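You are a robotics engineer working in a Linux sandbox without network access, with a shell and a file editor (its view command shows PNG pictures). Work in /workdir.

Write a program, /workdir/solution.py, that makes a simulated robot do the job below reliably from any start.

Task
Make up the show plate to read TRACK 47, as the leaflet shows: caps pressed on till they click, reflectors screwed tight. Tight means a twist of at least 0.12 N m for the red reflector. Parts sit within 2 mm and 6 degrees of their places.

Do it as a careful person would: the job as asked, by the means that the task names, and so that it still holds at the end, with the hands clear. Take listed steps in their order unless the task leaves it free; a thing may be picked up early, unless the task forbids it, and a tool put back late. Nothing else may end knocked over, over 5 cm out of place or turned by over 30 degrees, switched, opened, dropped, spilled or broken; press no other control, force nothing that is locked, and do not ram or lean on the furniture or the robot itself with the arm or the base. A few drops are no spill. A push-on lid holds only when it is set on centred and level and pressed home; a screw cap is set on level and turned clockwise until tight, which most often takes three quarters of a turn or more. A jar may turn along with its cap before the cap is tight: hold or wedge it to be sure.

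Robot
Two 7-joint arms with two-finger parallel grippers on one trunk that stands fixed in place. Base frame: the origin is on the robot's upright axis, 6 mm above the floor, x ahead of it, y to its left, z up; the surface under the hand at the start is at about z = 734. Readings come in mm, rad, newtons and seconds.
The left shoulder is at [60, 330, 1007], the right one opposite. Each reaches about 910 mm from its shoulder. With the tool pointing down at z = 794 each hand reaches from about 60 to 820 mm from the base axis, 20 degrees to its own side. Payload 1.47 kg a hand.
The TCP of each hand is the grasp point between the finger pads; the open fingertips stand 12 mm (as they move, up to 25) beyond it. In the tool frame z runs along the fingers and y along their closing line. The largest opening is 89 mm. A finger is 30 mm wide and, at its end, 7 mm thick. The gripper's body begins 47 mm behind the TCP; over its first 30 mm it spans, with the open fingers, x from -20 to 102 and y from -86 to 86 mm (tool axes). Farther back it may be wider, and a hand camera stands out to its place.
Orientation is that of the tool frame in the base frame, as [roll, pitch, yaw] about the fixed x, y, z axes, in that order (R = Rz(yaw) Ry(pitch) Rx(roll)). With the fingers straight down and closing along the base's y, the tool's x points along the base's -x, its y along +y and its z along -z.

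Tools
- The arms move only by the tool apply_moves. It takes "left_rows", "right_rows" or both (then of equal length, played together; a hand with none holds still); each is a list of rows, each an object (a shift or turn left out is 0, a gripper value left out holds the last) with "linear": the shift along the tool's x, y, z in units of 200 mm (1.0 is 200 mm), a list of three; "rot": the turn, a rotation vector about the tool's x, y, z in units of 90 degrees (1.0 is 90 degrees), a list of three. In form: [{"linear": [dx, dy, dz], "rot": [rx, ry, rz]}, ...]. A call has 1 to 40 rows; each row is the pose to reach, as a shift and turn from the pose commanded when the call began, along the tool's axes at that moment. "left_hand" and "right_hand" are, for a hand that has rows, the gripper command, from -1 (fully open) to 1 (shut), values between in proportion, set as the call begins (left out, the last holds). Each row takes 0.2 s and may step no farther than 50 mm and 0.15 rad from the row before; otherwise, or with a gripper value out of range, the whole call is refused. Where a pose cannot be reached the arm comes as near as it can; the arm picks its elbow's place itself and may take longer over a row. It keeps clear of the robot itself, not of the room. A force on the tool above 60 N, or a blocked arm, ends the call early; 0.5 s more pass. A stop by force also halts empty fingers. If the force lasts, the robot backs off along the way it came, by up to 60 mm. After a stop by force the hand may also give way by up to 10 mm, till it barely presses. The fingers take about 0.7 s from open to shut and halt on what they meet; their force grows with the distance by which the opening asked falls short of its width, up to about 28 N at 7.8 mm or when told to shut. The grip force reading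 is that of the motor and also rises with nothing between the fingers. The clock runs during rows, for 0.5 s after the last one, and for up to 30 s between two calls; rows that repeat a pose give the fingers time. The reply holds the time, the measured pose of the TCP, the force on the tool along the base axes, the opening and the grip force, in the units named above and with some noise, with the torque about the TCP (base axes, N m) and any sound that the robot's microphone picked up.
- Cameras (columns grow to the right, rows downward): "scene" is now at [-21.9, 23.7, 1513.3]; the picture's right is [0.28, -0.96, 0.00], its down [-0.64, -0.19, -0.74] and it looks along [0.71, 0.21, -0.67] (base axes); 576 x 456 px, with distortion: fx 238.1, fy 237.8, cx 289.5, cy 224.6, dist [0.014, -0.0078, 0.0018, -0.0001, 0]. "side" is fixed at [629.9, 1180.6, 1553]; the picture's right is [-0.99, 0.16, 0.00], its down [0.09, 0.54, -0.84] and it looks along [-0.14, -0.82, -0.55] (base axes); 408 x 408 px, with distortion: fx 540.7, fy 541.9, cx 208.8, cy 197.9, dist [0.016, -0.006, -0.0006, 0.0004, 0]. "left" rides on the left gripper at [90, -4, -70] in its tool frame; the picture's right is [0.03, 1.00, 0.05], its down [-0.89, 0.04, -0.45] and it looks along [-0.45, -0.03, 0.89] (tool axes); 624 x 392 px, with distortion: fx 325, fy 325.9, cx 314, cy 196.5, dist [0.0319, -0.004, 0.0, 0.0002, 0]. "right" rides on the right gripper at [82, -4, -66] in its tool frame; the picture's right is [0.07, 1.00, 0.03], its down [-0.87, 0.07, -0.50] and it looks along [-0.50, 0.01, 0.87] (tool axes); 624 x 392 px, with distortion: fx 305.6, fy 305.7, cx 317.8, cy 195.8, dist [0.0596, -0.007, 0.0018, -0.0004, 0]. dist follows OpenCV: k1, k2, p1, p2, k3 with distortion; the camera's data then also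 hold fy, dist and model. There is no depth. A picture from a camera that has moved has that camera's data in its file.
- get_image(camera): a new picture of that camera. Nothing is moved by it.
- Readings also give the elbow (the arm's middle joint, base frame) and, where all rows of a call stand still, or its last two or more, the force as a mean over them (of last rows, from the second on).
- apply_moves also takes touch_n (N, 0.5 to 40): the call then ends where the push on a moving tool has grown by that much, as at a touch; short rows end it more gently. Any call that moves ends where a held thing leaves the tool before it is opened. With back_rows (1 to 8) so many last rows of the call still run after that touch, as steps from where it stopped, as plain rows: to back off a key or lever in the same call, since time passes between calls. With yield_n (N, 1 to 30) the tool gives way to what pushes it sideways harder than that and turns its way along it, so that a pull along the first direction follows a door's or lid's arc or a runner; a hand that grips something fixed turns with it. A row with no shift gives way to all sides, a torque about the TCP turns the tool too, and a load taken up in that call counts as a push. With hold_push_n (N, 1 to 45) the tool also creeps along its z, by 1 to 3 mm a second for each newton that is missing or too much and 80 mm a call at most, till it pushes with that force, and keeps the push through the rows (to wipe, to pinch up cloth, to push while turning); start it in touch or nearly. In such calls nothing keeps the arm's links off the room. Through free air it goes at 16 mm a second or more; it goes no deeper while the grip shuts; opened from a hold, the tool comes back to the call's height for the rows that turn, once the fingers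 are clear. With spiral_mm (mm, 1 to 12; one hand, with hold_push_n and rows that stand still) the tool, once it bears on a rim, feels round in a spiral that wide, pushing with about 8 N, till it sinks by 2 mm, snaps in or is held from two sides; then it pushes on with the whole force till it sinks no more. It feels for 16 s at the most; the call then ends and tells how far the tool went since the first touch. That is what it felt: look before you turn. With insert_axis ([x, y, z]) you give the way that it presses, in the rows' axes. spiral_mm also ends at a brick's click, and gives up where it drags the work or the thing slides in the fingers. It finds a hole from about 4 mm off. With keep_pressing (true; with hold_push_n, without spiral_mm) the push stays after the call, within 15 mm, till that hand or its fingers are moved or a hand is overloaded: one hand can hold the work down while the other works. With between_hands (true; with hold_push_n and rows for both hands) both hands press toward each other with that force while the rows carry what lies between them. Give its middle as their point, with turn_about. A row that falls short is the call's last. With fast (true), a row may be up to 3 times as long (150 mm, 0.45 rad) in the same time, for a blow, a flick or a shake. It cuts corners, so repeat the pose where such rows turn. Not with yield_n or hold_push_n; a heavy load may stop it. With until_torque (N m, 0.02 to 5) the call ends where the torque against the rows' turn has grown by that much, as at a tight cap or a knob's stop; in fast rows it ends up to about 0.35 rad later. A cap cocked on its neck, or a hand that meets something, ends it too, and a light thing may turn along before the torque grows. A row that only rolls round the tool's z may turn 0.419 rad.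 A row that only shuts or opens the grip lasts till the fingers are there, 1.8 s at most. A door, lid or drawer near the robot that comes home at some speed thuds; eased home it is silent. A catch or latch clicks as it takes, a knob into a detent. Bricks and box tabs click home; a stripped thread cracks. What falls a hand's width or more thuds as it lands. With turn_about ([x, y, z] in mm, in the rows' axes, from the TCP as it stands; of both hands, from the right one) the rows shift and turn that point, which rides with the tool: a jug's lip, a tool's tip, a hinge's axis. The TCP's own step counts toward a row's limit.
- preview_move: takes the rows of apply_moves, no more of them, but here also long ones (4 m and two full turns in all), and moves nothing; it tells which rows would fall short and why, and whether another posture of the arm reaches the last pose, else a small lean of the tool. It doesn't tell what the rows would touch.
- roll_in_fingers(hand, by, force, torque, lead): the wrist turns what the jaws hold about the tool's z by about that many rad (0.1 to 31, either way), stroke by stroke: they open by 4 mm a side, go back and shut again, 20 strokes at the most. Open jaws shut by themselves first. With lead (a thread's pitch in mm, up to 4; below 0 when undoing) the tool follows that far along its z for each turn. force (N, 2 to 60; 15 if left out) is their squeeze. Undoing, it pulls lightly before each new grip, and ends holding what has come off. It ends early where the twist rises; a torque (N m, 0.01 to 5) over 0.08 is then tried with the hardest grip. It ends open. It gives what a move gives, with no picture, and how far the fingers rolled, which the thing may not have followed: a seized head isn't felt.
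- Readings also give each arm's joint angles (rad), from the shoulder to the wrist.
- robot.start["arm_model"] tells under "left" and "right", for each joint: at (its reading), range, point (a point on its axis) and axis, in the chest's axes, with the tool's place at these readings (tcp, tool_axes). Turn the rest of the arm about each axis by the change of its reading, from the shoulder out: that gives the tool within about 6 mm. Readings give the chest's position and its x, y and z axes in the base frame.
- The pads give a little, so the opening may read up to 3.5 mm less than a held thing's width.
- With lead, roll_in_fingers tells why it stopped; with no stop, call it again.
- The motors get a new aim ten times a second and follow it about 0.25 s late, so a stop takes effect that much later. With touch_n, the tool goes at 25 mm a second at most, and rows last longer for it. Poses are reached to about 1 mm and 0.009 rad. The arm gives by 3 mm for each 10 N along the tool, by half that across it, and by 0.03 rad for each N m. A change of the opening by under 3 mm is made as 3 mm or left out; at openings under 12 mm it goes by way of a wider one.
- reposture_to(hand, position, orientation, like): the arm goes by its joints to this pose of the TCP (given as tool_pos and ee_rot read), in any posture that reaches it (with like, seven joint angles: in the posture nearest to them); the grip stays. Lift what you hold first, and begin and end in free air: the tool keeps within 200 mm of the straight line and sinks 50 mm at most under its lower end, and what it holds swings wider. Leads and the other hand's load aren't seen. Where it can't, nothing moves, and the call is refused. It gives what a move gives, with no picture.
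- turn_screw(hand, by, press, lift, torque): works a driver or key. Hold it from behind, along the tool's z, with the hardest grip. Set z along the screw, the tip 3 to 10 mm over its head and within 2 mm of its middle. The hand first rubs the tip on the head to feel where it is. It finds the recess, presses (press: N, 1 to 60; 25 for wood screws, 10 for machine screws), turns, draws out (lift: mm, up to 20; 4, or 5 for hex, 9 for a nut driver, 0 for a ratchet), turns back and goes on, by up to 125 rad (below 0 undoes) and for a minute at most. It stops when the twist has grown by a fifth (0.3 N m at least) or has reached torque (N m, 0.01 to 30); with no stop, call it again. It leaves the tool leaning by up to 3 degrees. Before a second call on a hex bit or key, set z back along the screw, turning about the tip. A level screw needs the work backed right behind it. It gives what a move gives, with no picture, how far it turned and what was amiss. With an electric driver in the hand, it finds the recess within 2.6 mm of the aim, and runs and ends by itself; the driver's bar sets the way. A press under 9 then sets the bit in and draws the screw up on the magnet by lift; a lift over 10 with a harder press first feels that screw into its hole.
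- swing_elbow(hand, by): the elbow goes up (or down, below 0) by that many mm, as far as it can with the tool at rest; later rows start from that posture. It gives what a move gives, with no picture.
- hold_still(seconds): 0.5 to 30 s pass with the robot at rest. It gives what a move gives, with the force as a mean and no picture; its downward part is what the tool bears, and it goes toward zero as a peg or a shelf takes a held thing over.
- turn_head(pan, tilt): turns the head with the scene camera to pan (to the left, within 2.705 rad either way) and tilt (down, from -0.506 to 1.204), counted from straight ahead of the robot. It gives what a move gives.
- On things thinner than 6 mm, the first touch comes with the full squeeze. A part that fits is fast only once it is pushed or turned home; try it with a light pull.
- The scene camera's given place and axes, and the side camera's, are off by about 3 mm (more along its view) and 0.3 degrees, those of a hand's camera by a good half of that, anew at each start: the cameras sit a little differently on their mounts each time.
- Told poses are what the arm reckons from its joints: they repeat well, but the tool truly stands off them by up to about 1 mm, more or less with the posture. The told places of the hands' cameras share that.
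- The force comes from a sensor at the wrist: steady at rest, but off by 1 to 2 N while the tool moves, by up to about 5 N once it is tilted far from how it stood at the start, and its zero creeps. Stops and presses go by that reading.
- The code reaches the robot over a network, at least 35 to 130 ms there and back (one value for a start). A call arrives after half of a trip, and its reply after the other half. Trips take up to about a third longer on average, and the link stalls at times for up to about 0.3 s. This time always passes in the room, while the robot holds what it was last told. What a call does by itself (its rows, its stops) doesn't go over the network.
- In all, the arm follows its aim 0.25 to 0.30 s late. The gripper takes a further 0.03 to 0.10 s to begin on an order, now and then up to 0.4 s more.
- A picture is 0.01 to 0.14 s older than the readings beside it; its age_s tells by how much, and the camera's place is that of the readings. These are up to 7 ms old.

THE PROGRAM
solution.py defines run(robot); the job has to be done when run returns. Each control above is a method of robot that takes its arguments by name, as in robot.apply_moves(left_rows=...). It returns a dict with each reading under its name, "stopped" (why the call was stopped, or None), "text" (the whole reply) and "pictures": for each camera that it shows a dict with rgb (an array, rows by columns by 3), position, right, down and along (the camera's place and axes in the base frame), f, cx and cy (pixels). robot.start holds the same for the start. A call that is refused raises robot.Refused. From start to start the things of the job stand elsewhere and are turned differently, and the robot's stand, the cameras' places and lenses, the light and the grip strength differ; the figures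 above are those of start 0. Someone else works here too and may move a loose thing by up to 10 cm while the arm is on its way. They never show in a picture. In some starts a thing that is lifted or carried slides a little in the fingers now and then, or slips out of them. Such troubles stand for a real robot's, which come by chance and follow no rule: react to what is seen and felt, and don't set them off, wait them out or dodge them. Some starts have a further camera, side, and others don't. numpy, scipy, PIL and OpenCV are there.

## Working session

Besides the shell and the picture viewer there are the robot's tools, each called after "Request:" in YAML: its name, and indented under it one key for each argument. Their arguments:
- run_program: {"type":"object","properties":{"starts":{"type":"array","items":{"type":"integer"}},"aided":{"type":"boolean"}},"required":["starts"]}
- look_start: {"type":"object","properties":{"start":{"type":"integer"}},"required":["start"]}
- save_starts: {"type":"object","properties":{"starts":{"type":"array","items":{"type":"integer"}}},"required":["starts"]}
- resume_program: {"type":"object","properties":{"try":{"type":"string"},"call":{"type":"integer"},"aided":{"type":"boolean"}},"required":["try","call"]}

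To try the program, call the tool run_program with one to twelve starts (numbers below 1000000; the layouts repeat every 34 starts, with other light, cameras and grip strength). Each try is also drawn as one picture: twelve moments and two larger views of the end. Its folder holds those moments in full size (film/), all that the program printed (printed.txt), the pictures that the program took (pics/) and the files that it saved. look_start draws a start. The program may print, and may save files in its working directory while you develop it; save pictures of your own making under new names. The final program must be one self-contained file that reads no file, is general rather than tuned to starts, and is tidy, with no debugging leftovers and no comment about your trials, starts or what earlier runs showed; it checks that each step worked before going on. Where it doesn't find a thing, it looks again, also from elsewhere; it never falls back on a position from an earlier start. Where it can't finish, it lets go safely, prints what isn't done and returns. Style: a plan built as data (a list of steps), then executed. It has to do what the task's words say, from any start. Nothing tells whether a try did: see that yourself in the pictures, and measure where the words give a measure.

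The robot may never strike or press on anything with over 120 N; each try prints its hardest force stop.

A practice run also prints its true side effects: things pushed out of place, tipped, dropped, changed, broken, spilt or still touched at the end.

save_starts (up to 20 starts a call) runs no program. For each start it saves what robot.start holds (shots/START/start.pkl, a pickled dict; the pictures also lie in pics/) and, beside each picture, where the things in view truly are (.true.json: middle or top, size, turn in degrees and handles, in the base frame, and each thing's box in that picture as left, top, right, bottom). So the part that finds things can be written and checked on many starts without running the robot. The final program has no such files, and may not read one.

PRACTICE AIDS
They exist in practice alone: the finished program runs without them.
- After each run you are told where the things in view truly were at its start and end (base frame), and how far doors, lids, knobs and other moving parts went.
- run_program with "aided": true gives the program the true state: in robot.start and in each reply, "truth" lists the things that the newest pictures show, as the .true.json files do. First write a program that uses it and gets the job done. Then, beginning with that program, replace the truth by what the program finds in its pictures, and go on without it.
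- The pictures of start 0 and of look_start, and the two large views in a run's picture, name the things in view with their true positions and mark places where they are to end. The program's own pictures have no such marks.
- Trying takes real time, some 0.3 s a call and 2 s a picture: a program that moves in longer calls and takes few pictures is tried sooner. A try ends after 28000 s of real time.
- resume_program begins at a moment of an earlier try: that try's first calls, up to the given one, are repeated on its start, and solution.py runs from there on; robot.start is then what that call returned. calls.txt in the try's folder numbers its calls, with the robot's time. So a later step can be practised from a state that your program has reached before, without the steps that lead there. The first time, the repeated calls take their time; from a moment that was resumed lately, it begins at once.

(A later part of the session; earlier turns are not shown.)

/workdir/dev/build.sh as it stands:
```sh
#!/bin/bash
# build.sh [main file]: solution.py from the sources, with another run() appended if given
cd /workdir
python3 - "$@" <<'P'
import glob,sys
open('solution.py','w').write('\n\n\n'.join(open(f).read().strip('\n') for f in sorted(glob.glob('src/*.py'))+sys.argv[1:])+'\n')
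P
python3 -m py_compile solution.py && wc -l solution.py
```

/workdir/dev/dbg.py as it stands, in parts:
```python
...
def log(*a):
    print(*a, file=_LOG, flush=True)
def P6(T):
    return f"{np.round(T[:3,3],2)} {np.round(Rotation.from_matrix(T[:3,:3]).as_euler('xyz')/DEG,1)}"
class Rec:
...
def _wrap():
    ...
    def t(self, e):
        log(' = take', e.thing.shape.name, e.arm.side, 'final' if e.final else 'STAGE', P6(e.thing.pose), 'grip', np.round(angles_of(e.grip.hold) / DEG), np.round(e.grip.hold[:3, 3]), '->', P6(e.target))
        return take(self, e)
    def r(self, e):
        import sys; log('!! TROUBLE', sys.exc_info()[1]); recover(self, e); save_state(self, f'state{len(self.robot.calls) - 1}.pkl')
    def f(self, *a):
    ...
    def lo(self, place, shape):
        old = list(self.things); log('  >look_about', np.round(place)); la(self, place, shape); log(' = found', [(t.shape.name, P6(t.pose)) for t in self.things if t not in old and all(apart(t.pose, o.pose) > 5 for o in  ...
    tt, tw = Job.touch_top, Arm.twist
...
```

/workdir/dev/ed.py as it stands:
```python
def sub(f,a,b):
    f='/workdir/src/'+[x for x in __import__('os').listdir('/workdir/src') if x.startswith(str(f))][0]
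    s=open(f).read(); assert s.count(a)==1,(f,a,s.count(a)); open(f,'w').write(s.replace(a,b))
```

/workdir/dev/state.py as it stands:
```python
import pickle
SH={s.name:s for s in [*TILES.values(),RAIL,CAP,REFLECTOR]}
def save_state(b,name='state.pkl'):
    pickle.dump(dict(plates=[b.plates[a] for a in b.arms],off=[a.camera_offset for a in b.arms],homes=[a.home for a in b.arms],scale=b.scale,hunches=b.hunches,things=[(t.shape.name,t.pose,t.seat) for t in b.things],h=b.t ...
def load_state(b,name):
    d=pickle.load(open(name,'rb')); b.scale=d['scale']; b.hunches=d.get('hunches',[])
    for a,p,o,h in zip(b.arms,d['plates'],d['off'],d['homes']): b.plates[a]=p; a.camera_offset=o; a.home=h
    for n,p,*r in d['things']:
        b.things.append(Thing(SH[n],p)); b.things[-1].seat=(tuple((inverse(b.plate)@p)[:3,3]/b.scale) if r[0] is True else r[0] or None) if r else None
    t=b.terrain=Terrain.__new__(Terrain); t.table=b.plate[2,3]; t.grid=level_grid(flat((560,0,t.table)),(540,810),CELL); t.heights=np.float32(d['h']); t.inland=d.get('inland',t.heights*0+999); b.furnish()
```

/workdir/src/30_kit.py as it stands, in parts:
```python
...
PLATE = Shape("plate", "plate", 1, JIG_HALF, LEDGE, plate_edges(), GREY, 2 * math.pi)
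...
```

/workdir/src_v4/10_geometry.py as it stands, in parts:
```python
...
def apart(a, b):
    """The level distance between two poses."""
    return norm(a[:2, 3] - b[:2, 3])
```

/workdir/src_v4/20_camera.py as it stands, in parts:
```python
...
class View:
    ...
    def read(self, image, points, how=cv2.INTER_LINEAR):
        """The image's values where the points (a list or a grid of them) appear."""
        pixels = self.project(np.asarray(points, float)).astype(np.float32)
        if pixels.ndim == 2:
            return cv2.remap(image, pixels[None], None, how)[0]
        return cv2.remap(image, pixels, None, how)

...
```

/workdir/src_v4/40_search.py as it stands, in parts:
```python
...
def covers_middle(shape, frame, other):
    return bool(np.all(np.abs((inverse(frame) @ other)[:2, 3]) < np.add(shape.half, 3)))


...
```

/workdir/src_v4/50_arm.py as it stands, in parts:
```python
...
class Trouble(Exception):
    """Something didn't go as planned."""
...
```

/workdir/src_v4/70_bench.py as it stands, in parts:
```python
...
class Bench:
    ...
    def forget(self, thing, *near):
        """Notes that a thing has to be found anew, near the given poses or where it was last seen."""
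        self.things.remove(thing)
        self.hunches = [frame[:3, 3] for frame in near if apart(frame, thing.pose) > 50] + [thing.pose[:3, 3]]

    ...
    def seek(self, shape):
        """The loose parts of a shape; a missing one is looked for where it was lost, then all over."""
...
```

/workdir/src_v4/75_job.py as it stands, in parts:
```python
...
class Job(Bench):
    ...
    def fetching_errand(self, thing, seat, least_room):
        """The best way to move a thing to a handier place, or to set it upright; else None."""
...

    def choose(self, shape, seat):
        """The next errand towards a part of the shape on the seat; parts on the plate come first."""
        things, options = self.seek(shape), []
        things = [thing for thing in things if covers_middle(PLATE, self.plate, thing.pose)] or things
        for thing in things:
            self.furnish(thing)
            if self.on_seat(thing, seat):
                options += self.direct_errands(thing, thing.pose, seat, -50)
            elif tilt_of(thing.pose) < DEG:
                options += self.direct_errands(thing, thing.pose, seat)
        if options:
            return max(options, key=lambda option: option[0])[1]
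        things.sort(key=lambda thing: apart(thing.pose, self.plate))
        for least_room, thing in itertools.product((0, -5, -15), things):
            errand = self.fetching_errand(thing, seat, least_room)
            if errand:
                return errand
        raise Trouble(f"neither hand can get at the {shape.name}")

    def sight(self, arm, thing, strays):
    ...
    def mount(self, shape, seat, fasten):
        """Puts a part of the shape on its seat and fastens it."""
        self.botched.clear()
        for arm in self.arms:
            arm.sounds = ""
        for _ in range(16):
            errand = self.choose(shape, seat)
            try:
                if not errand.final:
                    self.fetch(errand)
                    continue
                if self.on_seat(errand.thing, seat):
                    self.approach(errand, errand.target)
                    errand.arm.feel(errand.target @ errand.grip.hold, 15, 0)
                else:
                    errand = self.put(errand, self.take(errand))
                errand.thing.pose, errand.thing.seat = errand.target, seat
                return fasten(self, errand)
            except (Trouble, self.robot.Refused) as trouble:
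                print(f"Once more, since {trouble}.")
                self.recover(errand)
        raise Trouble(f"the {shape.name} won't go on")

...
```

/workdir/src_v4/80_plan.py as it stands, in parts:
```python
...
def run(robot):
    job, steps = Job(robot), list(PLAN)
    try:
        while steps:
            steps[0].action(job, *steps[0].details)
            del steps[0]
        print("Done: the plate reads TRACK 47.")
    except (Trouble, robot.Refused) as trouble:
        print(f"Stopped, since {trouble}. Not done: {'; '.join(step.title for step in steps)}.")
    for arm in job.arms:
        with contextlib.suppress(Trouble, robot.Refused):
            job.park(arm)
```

```bash
cd /workdir && cat src/30_kit* src/40_search*
```

```text
# ---------------------------------------------------------------- the kit
# A part's frame sits under its middle; the plate's lies on the table, with x the way it reads.
# An edge table has a row per point: place, direction, contrast (+1: brighter to the right of
# the direction, seen from above), from where it shows, and the radius of the rod whose outline it is.

ABOVE, BELOW, FACING, AVERTED = range(4)
TIPPED = 45 * DEG

POCKETS = dict(zip("TRACK47", (-89.85, -61.55, -33.25, -4.95, 23.35, 61.55, 89.85)))
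POCKET_HALF = (13.55, 25.5)
PLATE_HALF, JIG_HALF = (135.6, 41.2), (158.0, 54.0)
FLOOR, LEDGE, BOSS, CAP_SEAT = 6.1, 9.7, 14.8, 20.3
PIN_X, PIN_Y, PIN_TOP = 78.15, 31.6, 28.2
STUD_X, STUD_TOP, THREAD_PITCH = 120.1, 19.6, 1.0
TIGHT = 0.12

TILE_BODY, TILE_FLANGE, STROKE = 42.6, 3.3, 2.1
TILE_PROFILE = [(TILE_BODY / 2, 9.2), (TILE_BODY / 2, TILE_FLANGE), (24.4, TILE_FLANGE), (24.4, 0)]
FONT = {
    "T": [[(0, 1), (1, 1)], [(0.5, 1), (0.5, 0)]],
    "R": [[(0, 0), (0, 1), (0.72, 1), (1, 0.86), (1, 0.64), (0.72, 0.5), (0, 0.5)], [(0.55, 0.5), (1, 0)]],
    "A": [[(0, 0), (0.42, 1), (0.58, 1), (1, 0)], [(0.14, 0.28), (0.86, 0.28)]],
    "C": [[(1, 0.85), (0.72, 1), (0.28, 1), (0, 0.85), (0, 0.15), (0.28, 0), (0.72, 0), (1, 0.15)]],
    "K": [[(0, 0), (0, 1)], [(1, 1), (0, 0.42)], [(0.32, 0.6), (1, 0)]],
    "4": [[(0.78, 0), (0.78, 1), (0, 0.3), (1, 0.3)]],
    "7": [[(0, 1), (1, 1), (0.35, 0)]],
    "P": [[(0, 0), (0, 1), (0.72, 1), (1, 0.86), (1, 0.58), (0.72, 0.44), (0, 0.44)]],
    "1": [[(0.2, 0.8), (0.62, 1), (0.62, 0)]],
}


def straight(a, b, contrast, count, when=ABOVE, radius=0.0, trim=1.5):
    a, b = np.array(a, float), np.array(b, float)
    way = (b - a) / norm(b - a)
    return np.array([[*(a + way * s), *way, contrast, when, radius]
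                     for s in np.linspace(trim, norm(b - a) - trim, count)])


def circle(middle, radius, contrast, count, when=ABOVE):
    x, y, z = middle
    return np.array([[x + radius * math.cos(a), y + radius * math.sin(a), z,
                      -math.sin(a), math.cos(a), 0, contrast, when, 0]
                     for a in np.arange(count) * 2 * math.pi / count])


def rod(x, y, low, high, radius, contrast, count):
    return np.vstack([straight((x, y, a), (x, y, b), contrast, count, radius=radius, trim=0.5)
                      for a, b in ((low, high), (high, low))])


def drum(low, high, radius, count):
    """The outline of a dark cylinder."""
    return np.vstack([circle((0, 0, low), radius, 1, count, FACING), circle((0, 0, high), radius, 1, count, AVERTED),
                      rod(0, 0, low, high, radius, 1, 8)])


def wall(a, b, low, high, count, skyline=0):
    """A dark upright face to the right of a-b; from behind, only its skyline may show."""
    edges = [straight((*a, high), (*b, high), -1, count, FACING),
             straight((*a, low), (*b, low), 1, count, FACING)]
    if skyline:
        edges.append(straight((*a, high), (*b, high), skyline, count, AVERTED))
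    return np.vstack(edges)


def with_opposite(*edges):
    edges = np.vstack(edges)
    return np.vstack([edges, edges * [-1, -1, 1, -1, -1, 1, 1, 1, 1]])


def oblong(x, y, z, contrast, counts):
    return with_opposite(straight((-x, -y, z), (x, -y, z), contrast, counts[0]),
                         straight((x, -y, z), (x, y, z), contrast, counts[1]))


def bright_face(corners):
    """The outline of a bright face, whose corners run anticlockwise as it is seen."""
    return np.vstack([straight(a, b, -1, 6 + int(0.5 * math.dist(a, b)), radius=0.01, trim=0.7)
                      for a, b in zip(corners, corners[1:] + corners)])


def strokes(sign):
    return [tuple((np.array(end) - 0.5) * (14.75, 30.45) for end in ends)
            for line in FONT[sign] for ends in zip(line, line[1:])]


def stroke_distance(sign, points):
    return np.min([np.linalg.norm(
        points - a - np.clip((points - a) @ (b - a) / ((b - a) @ (b - a)), 0, 1)[..., None] * (b - a), axis=-1)
        for a, b in strokes(sign)], axis=0)


def tile_edges(sign):
    edges = []
    for z, when in ((9.4, FACING), (10.2, AVERTED)):
        for a, b in strokes(sign) + [ends[::-1] for ends in strokes(sign)]:
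            aside = (b - a)[::-1] * (1, -1) * STROKE / norm(b - a)
            edges.append(straight((*(a + aside), z), (*(b + aside), z), 1, 1 + int(norm(b - a)), when, trim=0.5))
            edges.append(circle((*b, z), STROKE, 1, 8, when))
    edges = np.vstack(edges)
    outside = stroke_distance(sign, edges[:, :2] + edges[:, 4:2:-1] * (1, -1)) > STROKE + 0.95
    return np.vstack([np.unique(edges[outside], axis=0), oblong(12.65, 21.3, 9.2, -1, (12, 24))])


def plate_edges():
    (x, y), (half, side) = PLATE_HALF, POCKET_HALF
    end = POCKETS["7"] + half
    edges = [wall((-end, side), (end, side), FLOOR, LEDGE, 30),
             straight((-116, -43.4, 9.2), (116, -43.4, 9.2), 1, 20),
             straight((137.1, -28, 9.2), (137.1, 28, 9.2), 1, 10),
             circle((STUD_X, 0, BOSS), 7.8, -1, 20, FACING), circle((STUD_X, 0, LEDGE), 7.8, 1, 20, FACING),
             circle((STUD_X, 0, BOSS), 2.9, -1, 16, FACING), circle((STUD_X, 0, STUD_TOP), 2, -1, 16, AVERTED),
             rod(STUD_X, 0, BOSS, STUD_TOP - 1.2, 2.9, -1, 5)]
    for pin in (PIN_Y, -PIN_Y):
        edges += [circle((PIN_X, pin, PIN_TOP), 2, -1, 12, AVERTED), rod(PIN_X, pin, 21, 27, 2.45, -1, 5)]
    for a, b in ((-x, -118), (118, x)):
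        edges += [straight((a, -y, LEDGE), (b, -y, LEDGE), 1, 12, AVERTED),
                  straight((a, -y, LEDGE), (b, -y, LEDGE), -1, 6, FACING),
                  straight((a, -42.6, 3.4), (b, -42.6, 3.4), 1, 12, FACING)]
    for a, b in ((-y, -32), (32, y)):
        edges += [straight((x, a, LEDGE), (x, b, LEDGE), 1, 8, AVERTED),
                  straight((x, a, LEDGE), (x, b, LEDGE), -1, 4, FACING),
                  straight((136.45, a, 3.4), (136.45, b, 3.4), 1, 8, FACING)]
    pockets = [wall((middle + way * half, way * 22), (middle + way * half, -way * 22), FLOOR, LEDGE, 10)
               for middle in POCKETS.values() for way in (1, -1)]
    return np.vstack([with_opposite(*edges)] + pockets)


# count: how many the job needs; half: half the width and length; tint: the colour mix that shows
# the edges; period: the turn after which it looks the same (0: any).
Shape = namedtuple("Shape", "name kind count half height edges tint period")
GREY, BLUE, RED, GREEN = (1 / 3, 1 / 3, 1 / 3), (-0.6, -0.2, 1.0), (1.0, -0.6, -0.4), (0.0, 0.6, 0.4)

PLATE = Shape("plate", "plate", 1, JIG_HALF, LEDGE, plate_edges(), GREY, 2 * math.pi)
TILES = {sign: Shape(f"tile {sign}", "tile", 1, (12.65, 24.4), 10.2, tile_edges(sign), GREY, 2 * math.pi)
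         for sign in FONT}
RAIL = Shape("rail", "rail", 2, (103.4, 9.1), 11.1, np.vstack([
    oblong(103.4, 8.85, 11, -1, (60, 10)), with_opposite(circle((PIN_X, 0, 11), 3.3, 1, 24))]), BLUE, math.pi)
CAP = Shape("cap", "cap", 4, (6.6, 6.6), 12.2, np.vstack([
    drum(0, 11, 6.45, 60), circle((0, 0, 0), 2.5, 1, 24, BELOW)]), GREY, 0.0)
REFLECTOR = Shape("reflector", "reflector", 2, (12.1, 12.1), 17.4, np.vstack([
    circle((0, 0, 14.3), 10.7, -1, 60, FACING), circle((0, 0, 15.9), 10.6, -1, 60, AVERTED)]), RED, 0.0)

# How a kind of part looks once it is tipped by one or by two quarter turns.
TIPPED_LOOKS = {
    ("tile", 1): {"edges": bright_face([(-12.65, y * way, z) for way in (1, -1) for y, z in TILE_PROFILE[::way]])},
    ("tile", 2): {"edges": bright_face([(12.65 * x, 24.4 * y, 0) for x, y in ((-1, -1), (-1, 1), (1, 1), (1, -1))])},
    ("rail", 1): {"edges": np.vstack([
        straight((x * way, 9, 5.5 + 5.35 * way), (103.4 * way, 9, 5.5 + z * way), -1, count, radius=0.01)
        for x, z, count in ((-103.4, 5.35, 60), (103.4, -5.35, 16)) for way in (1, -1)])},
    **dict.fromkeys([("reflector", 1), ("reflector", 2)], {"tint": GREEN, "edges": np.vstack([
        drum(6, 14.7, 12.3, 40), circle((0, 0, 0), 7.6, 1, 40, FACING), rod(0, 0, 0, 3, 7.6, 1, 4),
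        circle((0, 0, 0), 2.6, 1, 24, BELOW)])}),
}


def looks_of(shape, frame):
    """The shape with the edges that show as it lies."""
    return shape._replace(**TIPPED_LOOKS.get((shape.kind, round(tilt_of(frame) / (90 * DEG))), {}))


def middle_of(shape, frame, scale):
    return carry(frame, UP * shape.height * scale / 2)


def lowest_of(shape, frame, scale):
    return middle_of(shape, frame, scale)[2] - scale * np.abs(frame[2, :3]) @ (*shape.half, shape.height / 2)


def sits_at(shape, frame, place, slack):
    """Whether a tile or rail at the frame is down in its place, with no corner up on anything."""
    off = inverse(place) @ frame
    return (max(norm(off[:2, 3]), off[2, 3] + np.abs(off[2, :2]) @ shape.half) < slack
            and abs(wrap(yaw_of(off), shape.period)) < 5 * DEG)


def tipped(shape, scale, tilt):
    """The pose of a part that is tipped about its length and bears on the x-y plane around the origin."""
    frame = pose(axes=spin(tilt * np.eye(3)[np.argmax(shape.half)])) @ pose(-UP * shape.height * scale / 2)
    return shifted(frame, -UP * lowest_of(shape, frame, scale))
# ---------------------------------------------------------------- finding things

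def level_grid(frame, half, pitch):
    """Points of the frame's x-y plane, as a picture with x to the right and y upward."""
    xs, ys = (np.arange(-round(h / pitch), round(h / pitch) + 1) * pitch for h in half)
    x, y = np.meshgrid(xs, ys[::-1])
    return carry(frame, np.stack([x, y, 0 * x], -1))


def disc(radius):
    return cv2.getStructuringElement(cv2.MORPH_ELLIPSE, (2 * radius + 1,) * 2)


def depth_in(mask):
    return cv2.distanceTransform(np.uint8(mask), cv2.DIST_L2, 5).clip(0, 999)


def bare_table(view, table):
    """The mask of the wide, even area under the camera: the table where nothing is on it."""
    shade = np.log(view.rgb + 25)
    detail = cv2.GaussianBlur(shade, (0, 0), 0.9) - cv2.GaussianBlur(shade, (0, 0), 4)
    slope = np.sqrt(sum(cv2.Sobel(detail, cv2.CV_32F, *order) ** 2 for order in ((1, 0), (0, 1))).mean(2)) / 8
    grain = np.median(slope)
    _, pieces = cv2.connectedComponents(np.uint8(slope > max(0.004, 2.3 * grain)))
    lines = np.isin(pieces, pieces[slope > max(0.012, 4.5 * grain)])
    even = cv2.erode(np.uint8(~lines) & view.open, disc(2))
    _, areas = cv2.connectedComponents(even, connectivity=4)
    under = view.read(np.float32(areas), level_grid(flat((*view.eye[:2], table)), (130, 130), 5), cv2.INTER_NEAREST)
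    counts = np.bincount(under.astype(int).ravel(), minlength=2)
    counts[0] = 0
    return cv2.dilate(np.uint8(np.isin(areas, np.nonzero(counts > 0.3 * counts.max())[0])), disc(5)) & view.open


def agreement(views, points):
    """How alike the views are, up to 1, where a grid of points appears in them."""
    seen = np.array([view.shows(points) for view in views])
    count = seen.sum(0)
    values = np.array([view.read(view.detail, points) for view in views]) * seen * (count > 1)
    power = (values ** 2).sum(0)
    return np.sum((values.sum(0) ** 2 - power) / np.maximum(count - 1, 1)) / (power.sum() + 1e-4 * count.size)


def slope_behind(views, foot, half):
    """The frame of a printed face that leans back from the foot's x axis like a propped card; else None."""
    views = [view for view in views if view.shows(carry(foot, [(0, 30, 50)]))[0]][:6]
    if len(views) < 2:
        return None
    faces = {(rise, back): foot @ pose((0, back, 0), spin((rise * DEG, 0, 0))) @ pose((0, 70, 0))
             for rise in range(35, 86, 5) for back in range(-10, 21, 5)}
    merits = [agreement(views, level_grid(face, (min(half, 180), 60), 4)) for face in faces.values()]
    rise, back = list(faces)[np.argmax(merits)]
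    clear = max(merits) > max(0.6, np.median(merits) + 0.25)
    return faces[rise, back] if clear and 55 <= rise <= 70 and back < 15 else None


def dark_oblongs(views, height):
    """The level poses where something dark has the plate's outline, the likeliest first."""
    middle = np.mean([view.eye for view in views], axis=0)
    grid = level_grid(flat((*middle[:2], height)), (480, 480), 3)
    picture = np.float32(sum(view.read(view.shade, grid) * view.shows(grid) for view in views)
                         / np.maximum(sum(view.shows(grid) for view in views), 1))
    merits = []
    for degrees in range(0, 180, 3):
        turn = cv2.getRotationMatrix2D((160, 160), -degrees, 1)
        turned = cv2.warpAffine(picture, turn, picture.shape)
        sides, ends = cv2.blur(turned, (15, 3)), cv2.blur(turned, (3, 15))
        steps = [np.roll(sides, (outer * way, along), (0, 1)) - np.roll(sides, (11 * way, along), (0, 1))
                 for way in (1, -1) for along in (-34, 0, 34) for outer in (16, 19)]
        steps += [np.roll(ends, outer * way, 1) - np.roll(ends, 41 * way, 1) for way in (1, -1) for outer in (48, 53)]
        merit = np.mean(1 - np.exp(-3 * np.array(steps)), axis=0)
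        merits.append(cv2.warpAffine(merit, turn, picture.shape, flags=cv2.WARP_INVERSE_MAP))
    merit, yaws = np.max(merits, axis=0), np.argmax(merits, axis=0) * 3 * DEG - math.pi
    for _ in range(5):
        column, row = cv2.minMaxLoc(merit)[3]
        cv2.circle(merit, (column, row), 25, 0, -1)
        yield flat(grid[row, column], yaws[row, column])


def find_plate(views, height):
    """The plate's fit in a set of views, given the table's height to about 25 mm; else None."""
    for guess in dark_oblongs(views, height + LEDGE):
        face = max((shifted(guess, UP * rise) for rise in range(-28, 29, 2)),
                   key=lambda frame: agreement(views, level_grid(frame, (175, 70), 2)))
        found = fit(views, PLATE, shifted(face, -UP * LEDGE), 0.985, (6, 6, 3), (0, 0, 0.05),
                    (10, 7, 5, 3, 2, 1.5), stretch=0.03)
        if found.share > 0.25:
            return found
    return None


def blobs(mask, long_side, short_side, fill=0.0):
    """The middle (column, row) and direction of each blob whose sides lie in the given ranges."""
    for outline in cv2.findContours(np.uint8(mask), cv2.RETR_LIST, cv2.CHAIN_APPROX_SIMPLE)[0]:
        middle, sides, degrees = cv2.minAreaRect(outline)
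        if (-cv2.contourArea(outline, True) > fill * math.prod(sides)
                and long_side[0] < max(sides) + 1 < long_side[1] and short_side[0] < min(sides) + 1 < short_side[1]):
            yield middle, -(degrees + 90 * (sides[1] > sides[0])) * DEG


GLYPHS = {sign: np.float32(np.clip(stroke_distance(sign, level_grid(np.eye(4), (11, 19), 1)[..., :2])
                                   - STROKE, -1, 1)) for sign in FONT}


def read_glyph(picture, middle):
    """The sign near a place of a level picture: its likeness, name, middle and direction."""
    turns = [cv2.getRotationMatrix2D(middle, -degrees, 1) + [[0, 0, 17 - middle[0]], [0, 0, 25 - middle[1]]]
             for degrees in range(0, 360, 5)]
    strip = np.vstack([cv2.warpAffine(picture, turn, (35, 51)) for turn in turns])
    best = (0, None, None, None)
    for sign, glyph in GLYPHS.items():
        likeness = cv2.matchTemplate(strip, glyph, cv2.TM_CCOEFF_NORMED)
        likeness[np.arange(len(likeness)) % 51 > 12] = 0
        _, top, _, (column, row) = cv2.minMaxLoc(likeness)
        if top > best[0]:
            back = cv2.invertAffineTransform(turns[row // 51])
            best = top, sign, back @ (column + 11, row % 51 + 19, 1), row // 51 * 5 * DEG
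    return best


def marks_agree(view, shape, frame, scale):
    """Whether a rail's ends and holes, or a tile's sign or blank back, are just as they would be at the frame."""
    if shape is RAIL:
        edges = looks_of(shape, frame).edges
        ends = shape._replace(kind="rail's ends", edges=edges[np.abs(edges[:, 3]) < 0.95])
        return fit_level([view], ends, frame, scale, 1, 0.1, 0.001, (2, 1.5)).share > 0.2
    if shape.kind == "tile" and tilt_of(frame) > math.pi - TIPPED:
        back = view.read(view.grey, level_grid(frame, (9, 18), 1))
        return np.percentile(back, 5) > 0.6 * np.percentile(back, 80)
    if shape.kind == "tile" and tilt_of(frame) < TIPPED:
        face = level_grid(frame @ pose(UP * shape.height * scale), (35 * scale, 35 * scale), scale)
        _, sign, _, turn = read_glyph(view.read(view.grey, face), (35, 35))
        return TILES.get(sign) is shape and abs(wrap(turn)) < 20 * DEG
    return True


def lumps(shade, low, high):
    """The middles (column, row) of the dark lumps whose radius lies in the given range."""
    dark = cv2.morphologyEx(shade, cv2.MORPH_BLACKHAT, np.ones((3 * high, 3 * high), np.uint8)) > 0.38
    depth = cv2.GaussianBlur(depth_in(dark), (0, 0), 1)
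    rows, columns = np.nonzero((depth == cv2.dilate(depth, disc(high))) & (depth > low) & (depth < high))
    return zip(columns, rows)


# tilts: those, in degrees, at which the part may have come to rest.
Hint = namedtuple("Hint", "view sight shape yaw tilts merit", defaults=[1])


def hints(view, table, scale, known=()):
    """The lines of sight, past the known boxes, on which something looks like a part."""
    grid = level_grid(flat((*view.eye[:2], table + 10 * scale)), (360, 360), scale)
    bare = view.read(bare_table(view, table), grid, cv2.INTER_NEAREST) > 0
    if not bare.any():
        return []
    colours = np.log(view.read(view.rgb, grid) + 15)
    colours -= np.median(colours[bare], axis=0)
    for blank in (~view.shows(grid), *(hidden(box, view.eye, 2 * grid - view.eye) for box in known)):
        colours[blank] = 0
    shade, (red, green, blue) = colours.mean(2), cv2.split(colours)
    found = []
    for at, _ in blobs(cv2.morphologyEx(shade, cv2.MORPH_BLACKHAT, disc(5)) > 0.4, (24, 46), (5, 30)):
        likeness, sign, at, yaw = read_glyph(np.exp(shade), at)
        if likeness > 0.72:
            found.append((at, TILES[sign], yaw, [0], likeness))
    for least in (0.28, 0.2, 0.13, 0.06, 0, -0.1):
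        for at, yaw in blobs(cv2.morphologyEx(shade, cv2.MORPH_OPEN, disc(2)) > least, (40, 62), (5, 33), 0.72):
            if all(math.dist(at, other[0]) > 8 for other in found):
                found += [(at, tile, yaw + turn * DEG, (90, 180)) for tile in TILES.values() for turn in (90, -90)]
    for least in (0.2, 0.42):
        found += [(at, RAIL, yaw, (0, 90)) for at, yaw in blobs(blue - red > least, (185, 240), (9, 42))]
    reds = [at for at, _ in blobs(red - green > 0.5, (17, 29), (6, 29))]
    found += [(at, REFLECTOR, 0, (0, 52, 90, 180)) for at in (*reds, *lumps(green, 6, 15))]
    found += [(at, CAP, 0, (0, 90, 180)) for at in lumps(blue, 4, 9)]
    return [Hint(view, grid[0, 0] + scale * np.array([at[0], -at[1], 0]) - view.eye, *rest) for at, *rest in found]


def guess_from(hint, floor, scale, tilt=0.0, turn=0.0, slide=0.0):
    """The pose of a part that lies on the line of sight, on something at the floor's height."""
    lie = tipped(hint.shape, scale, tilt)
    by_its_top = hint.shape.kind == "tile" or (hint.shape is REFLECTOR and not tilt)
    height = floor + middle_of(hint.shape, lie, scale)[2] * (1.84 if by_its_top else 1)
    place = hint.view.eye + hint.sight * (height - hint.view.eye[2]) / hint.sight[2]
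    return flat((*place[:2], floor), hint.yaw + turn) @ shifted(lie, (slide, 0, 0))


def covers_middle(shape, frame, other):
    return bool(np.all(np.abs((inverse(frame) @ other)[:2, 3]) < np.add(shape.half, 3)))


def find_parts(views, table, scale):
    """The shapes and poses of the parts that lie upright on the table, where the views agree."""
    sightings, parts = [], []
    for hint in (hint for view in views for hint in hints(view, table, scale) if 0 in hint.tilts):
        grain = hint.view.lens[0, 0] / norm(hint.sight)
        found = fit_level([hint.view], hint.shape, guess_from(hint, table, scale), scale, 2, 0.1, 0.06,
                          (max(2.5, 2.5 * grain), 2, 1.5))
        if found.share > (0.5 if hint.shape.period else 0.8):
            sightings.append((hint.merit * found.share * grain, hint.shape, found.pose))
    for _, shape, frame in sorted(sightings, key=lambda sighting: -sighting[0]):
        if not any(covers_middle(*part, frame) for part in parts):
            nearest = sorted((view for view in views if view.shows([frame[:3, 3]])[0]),
                             key=lambda view: norm(view.eye - frame[:3, 3]))[:5]
            shares = [fit_level([view], shape, frame, scale, 2, 0.5, 0.03, (6, 3, 2, 1.5)).share for view in nearest]
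            if shares and np.percentile(shares, 75) > (0.5 if shape.period else 0.75):
                parts.append((shape, frame))
    return parts


def evidence(found, chance=0.4):
    """How many more edge points were found than chance would give."""
    return (found.share - chance) * found.count


def settle(views, hint, table, scale, covers):
    """The fit of a hinted part that may lie on any of its faces, or on other things."""
    shape, radii, fits = hint.shape, (7, 5, 3, 2, 1.5), []
    for tilt in hint.tilts:
        turns = [0] if shape.period or tilt % 180 == 0 else np.arange(12) * 30 * DEG
        for turn, slide in itertools.product(turns, (0, -10, 10, -20, 20) if shape is RAIL else [0]):
            guesses = [guess_from(hint, table + rise, scale, tilt * DEG, turn, slide) for rise in (0, 9, 18, 27)]
            likelihood = 0.85 if tilt else 1.0
            fits.append((likelihood, fit_level(views, shape, guesses[0], scale, 3, 0.8, 0.3, radii, covers)))
            for guess in guesses:
                propped = fit(views, shape, guess, scale, 4, 0.3, (9, *radii), covers)
                raised = (middle_of(shape, propped.pose, scale) - middle_of(shape, guesses[0], scale))[2]
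                if (abs(raised) + np.abs(propped.pose - guess)[2, :3] @ (*shape.half, shape.height / 2) > 2.6
                        and (0 in hint.tilts or tilt_of(propped.pose) > TIPPED)):
                    fits.append((0.8 * likelihood, propped))
    found = max(fits, key=lambda entry: entry[0] * evidence(entry[1]))[1]
    singly = [fit([view], shape, found.pose, scale, 1, 0.01, (3, 1.5), covers) for view in views]
    found = found._replace(share=sum(each.share * each.count for each in singly) / max(found.count, 1))
    if shape.period:
        return found
    level = flat(found.pose[:3, 3], math.atan2(found.pose[0, 2], -found.pose[1, 2]))
    return found._replace(pose=level @ pose(axes=spin((tilt_of(found.pose), 0, 0))))
```

```bash
cd /workdir && cp -r src src_v5 && cd dev && python3 - <<'P'
from ed import sub
sub(75,'''    def choose(self, shape, seat):
        """The next errand towards a part of the shape on the seat; parts on the plate come first."""
        things, options = self.seek(shape), []
        things = [thing for thing in things if covers_middle(PLATE, self.plate, thing.pose)] or things
        for thing in things:
''','''    def best_errand(self, things, seat):
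        """The best next errand towards one of the things on the seat; else None."""
        options = []
        for thing in things:
''')
sub(75,'''        things.sort(key=lambda thing: apart(thing.pose, self.plate))
        for least_room, thing in itertools.product((0, -5, -15), things):
            errand = self.fetching_errand(thing, seat, least_room)
            if errand:
                return errand
        raise Trouble(f"neither hand can get at the {shape.name}")
''','''        things = sorted(things, key=lambda thing: apart(thing.pose, self.plate))
        errands = (self.fetching_errand(thing, seat, least_room) for least_room in (0, -5, -15) for thing in things)
        return next(filter(None, errands), None)

    def choose(self, shape, seat):
        """The next errand towards a part of the shape on the seat; parts on the plate come first."""
        for _ in range(3):
            things = self.seek(shape)
            on_plate = [thing for thing in things if covers_middle(PLATE, self.plate, thing.pose)]
            errand = self.best_errand(on_plate, seat) or self.best_errand(things, seat)
            if errand:
                return errand
            for thing in things:
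                self.forget(thing)
        raise Trouble(f"neither hand can get at the {shape.name}")
''')
s=open('dbg.py').read()
s=s.replace("la(self, place, shape); log(' = found', [(t.shape.name, P6(t.pose)) for t in self.things if t not in old and all(apart(t.pose, o.pose) > 5 for o in old)])","g = la(self, place, shape); log(' = found', [(t.shape.name, P6(t.pose)) for t in self.things if t not in old and all(apart(t.pose, o.pose) > 5 for o in old)], 'glimpses', np.round(g)); return g")
open('dbg.py','w').write(s)
P
grep -n "glimpses" dbg.py | cut -c1-80; cat ../runs/046_start98/printed.txt | tail -20
```

```text
77:        old = list(self.things); log('  >look_about', np.round(place)); g = l
Once more, since something is in the fingers' way.
Done: the plate reads TRACK 47.
```

```bash
cd /workdir/dev && python3 - <<'P'
from ed import sub
sub(75,'''            on_plate = [thing for thing in things if covers_middle(PLATE, self.plate, thing.pose)]
            errand = self.best_errand(on_plate, seat) or self.best_errand(things, seat)
''','''            things = [thing for thing in things if covers_middle(PLATE, self.plate, thing.pose)] or things
            errand = self.best_errand(things, seat)
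''')
sub(75,"            except (Trouble, self.robot.Refused) as trouble:","            except Exception as trouble:")
sub(80,"    except (Trouble, robot.Refused) as trouble:","    except Exception as trouble:")
s=open('dbg.py').read()
s=s.replace("log('!! TROUBLE', sys.exc_info()[1]);","log('!! TROUBLE', sys.exc_info()[1], '' if isinstance(sys.exc_info()[1], Trouble) else 'Error ' + _tb.format_exc());")
open('dbg.py','w').write(s)
P
cd .. && dev/build.sh dev/state.py dev/dbg.py
```

```text
1864 solution.py
```

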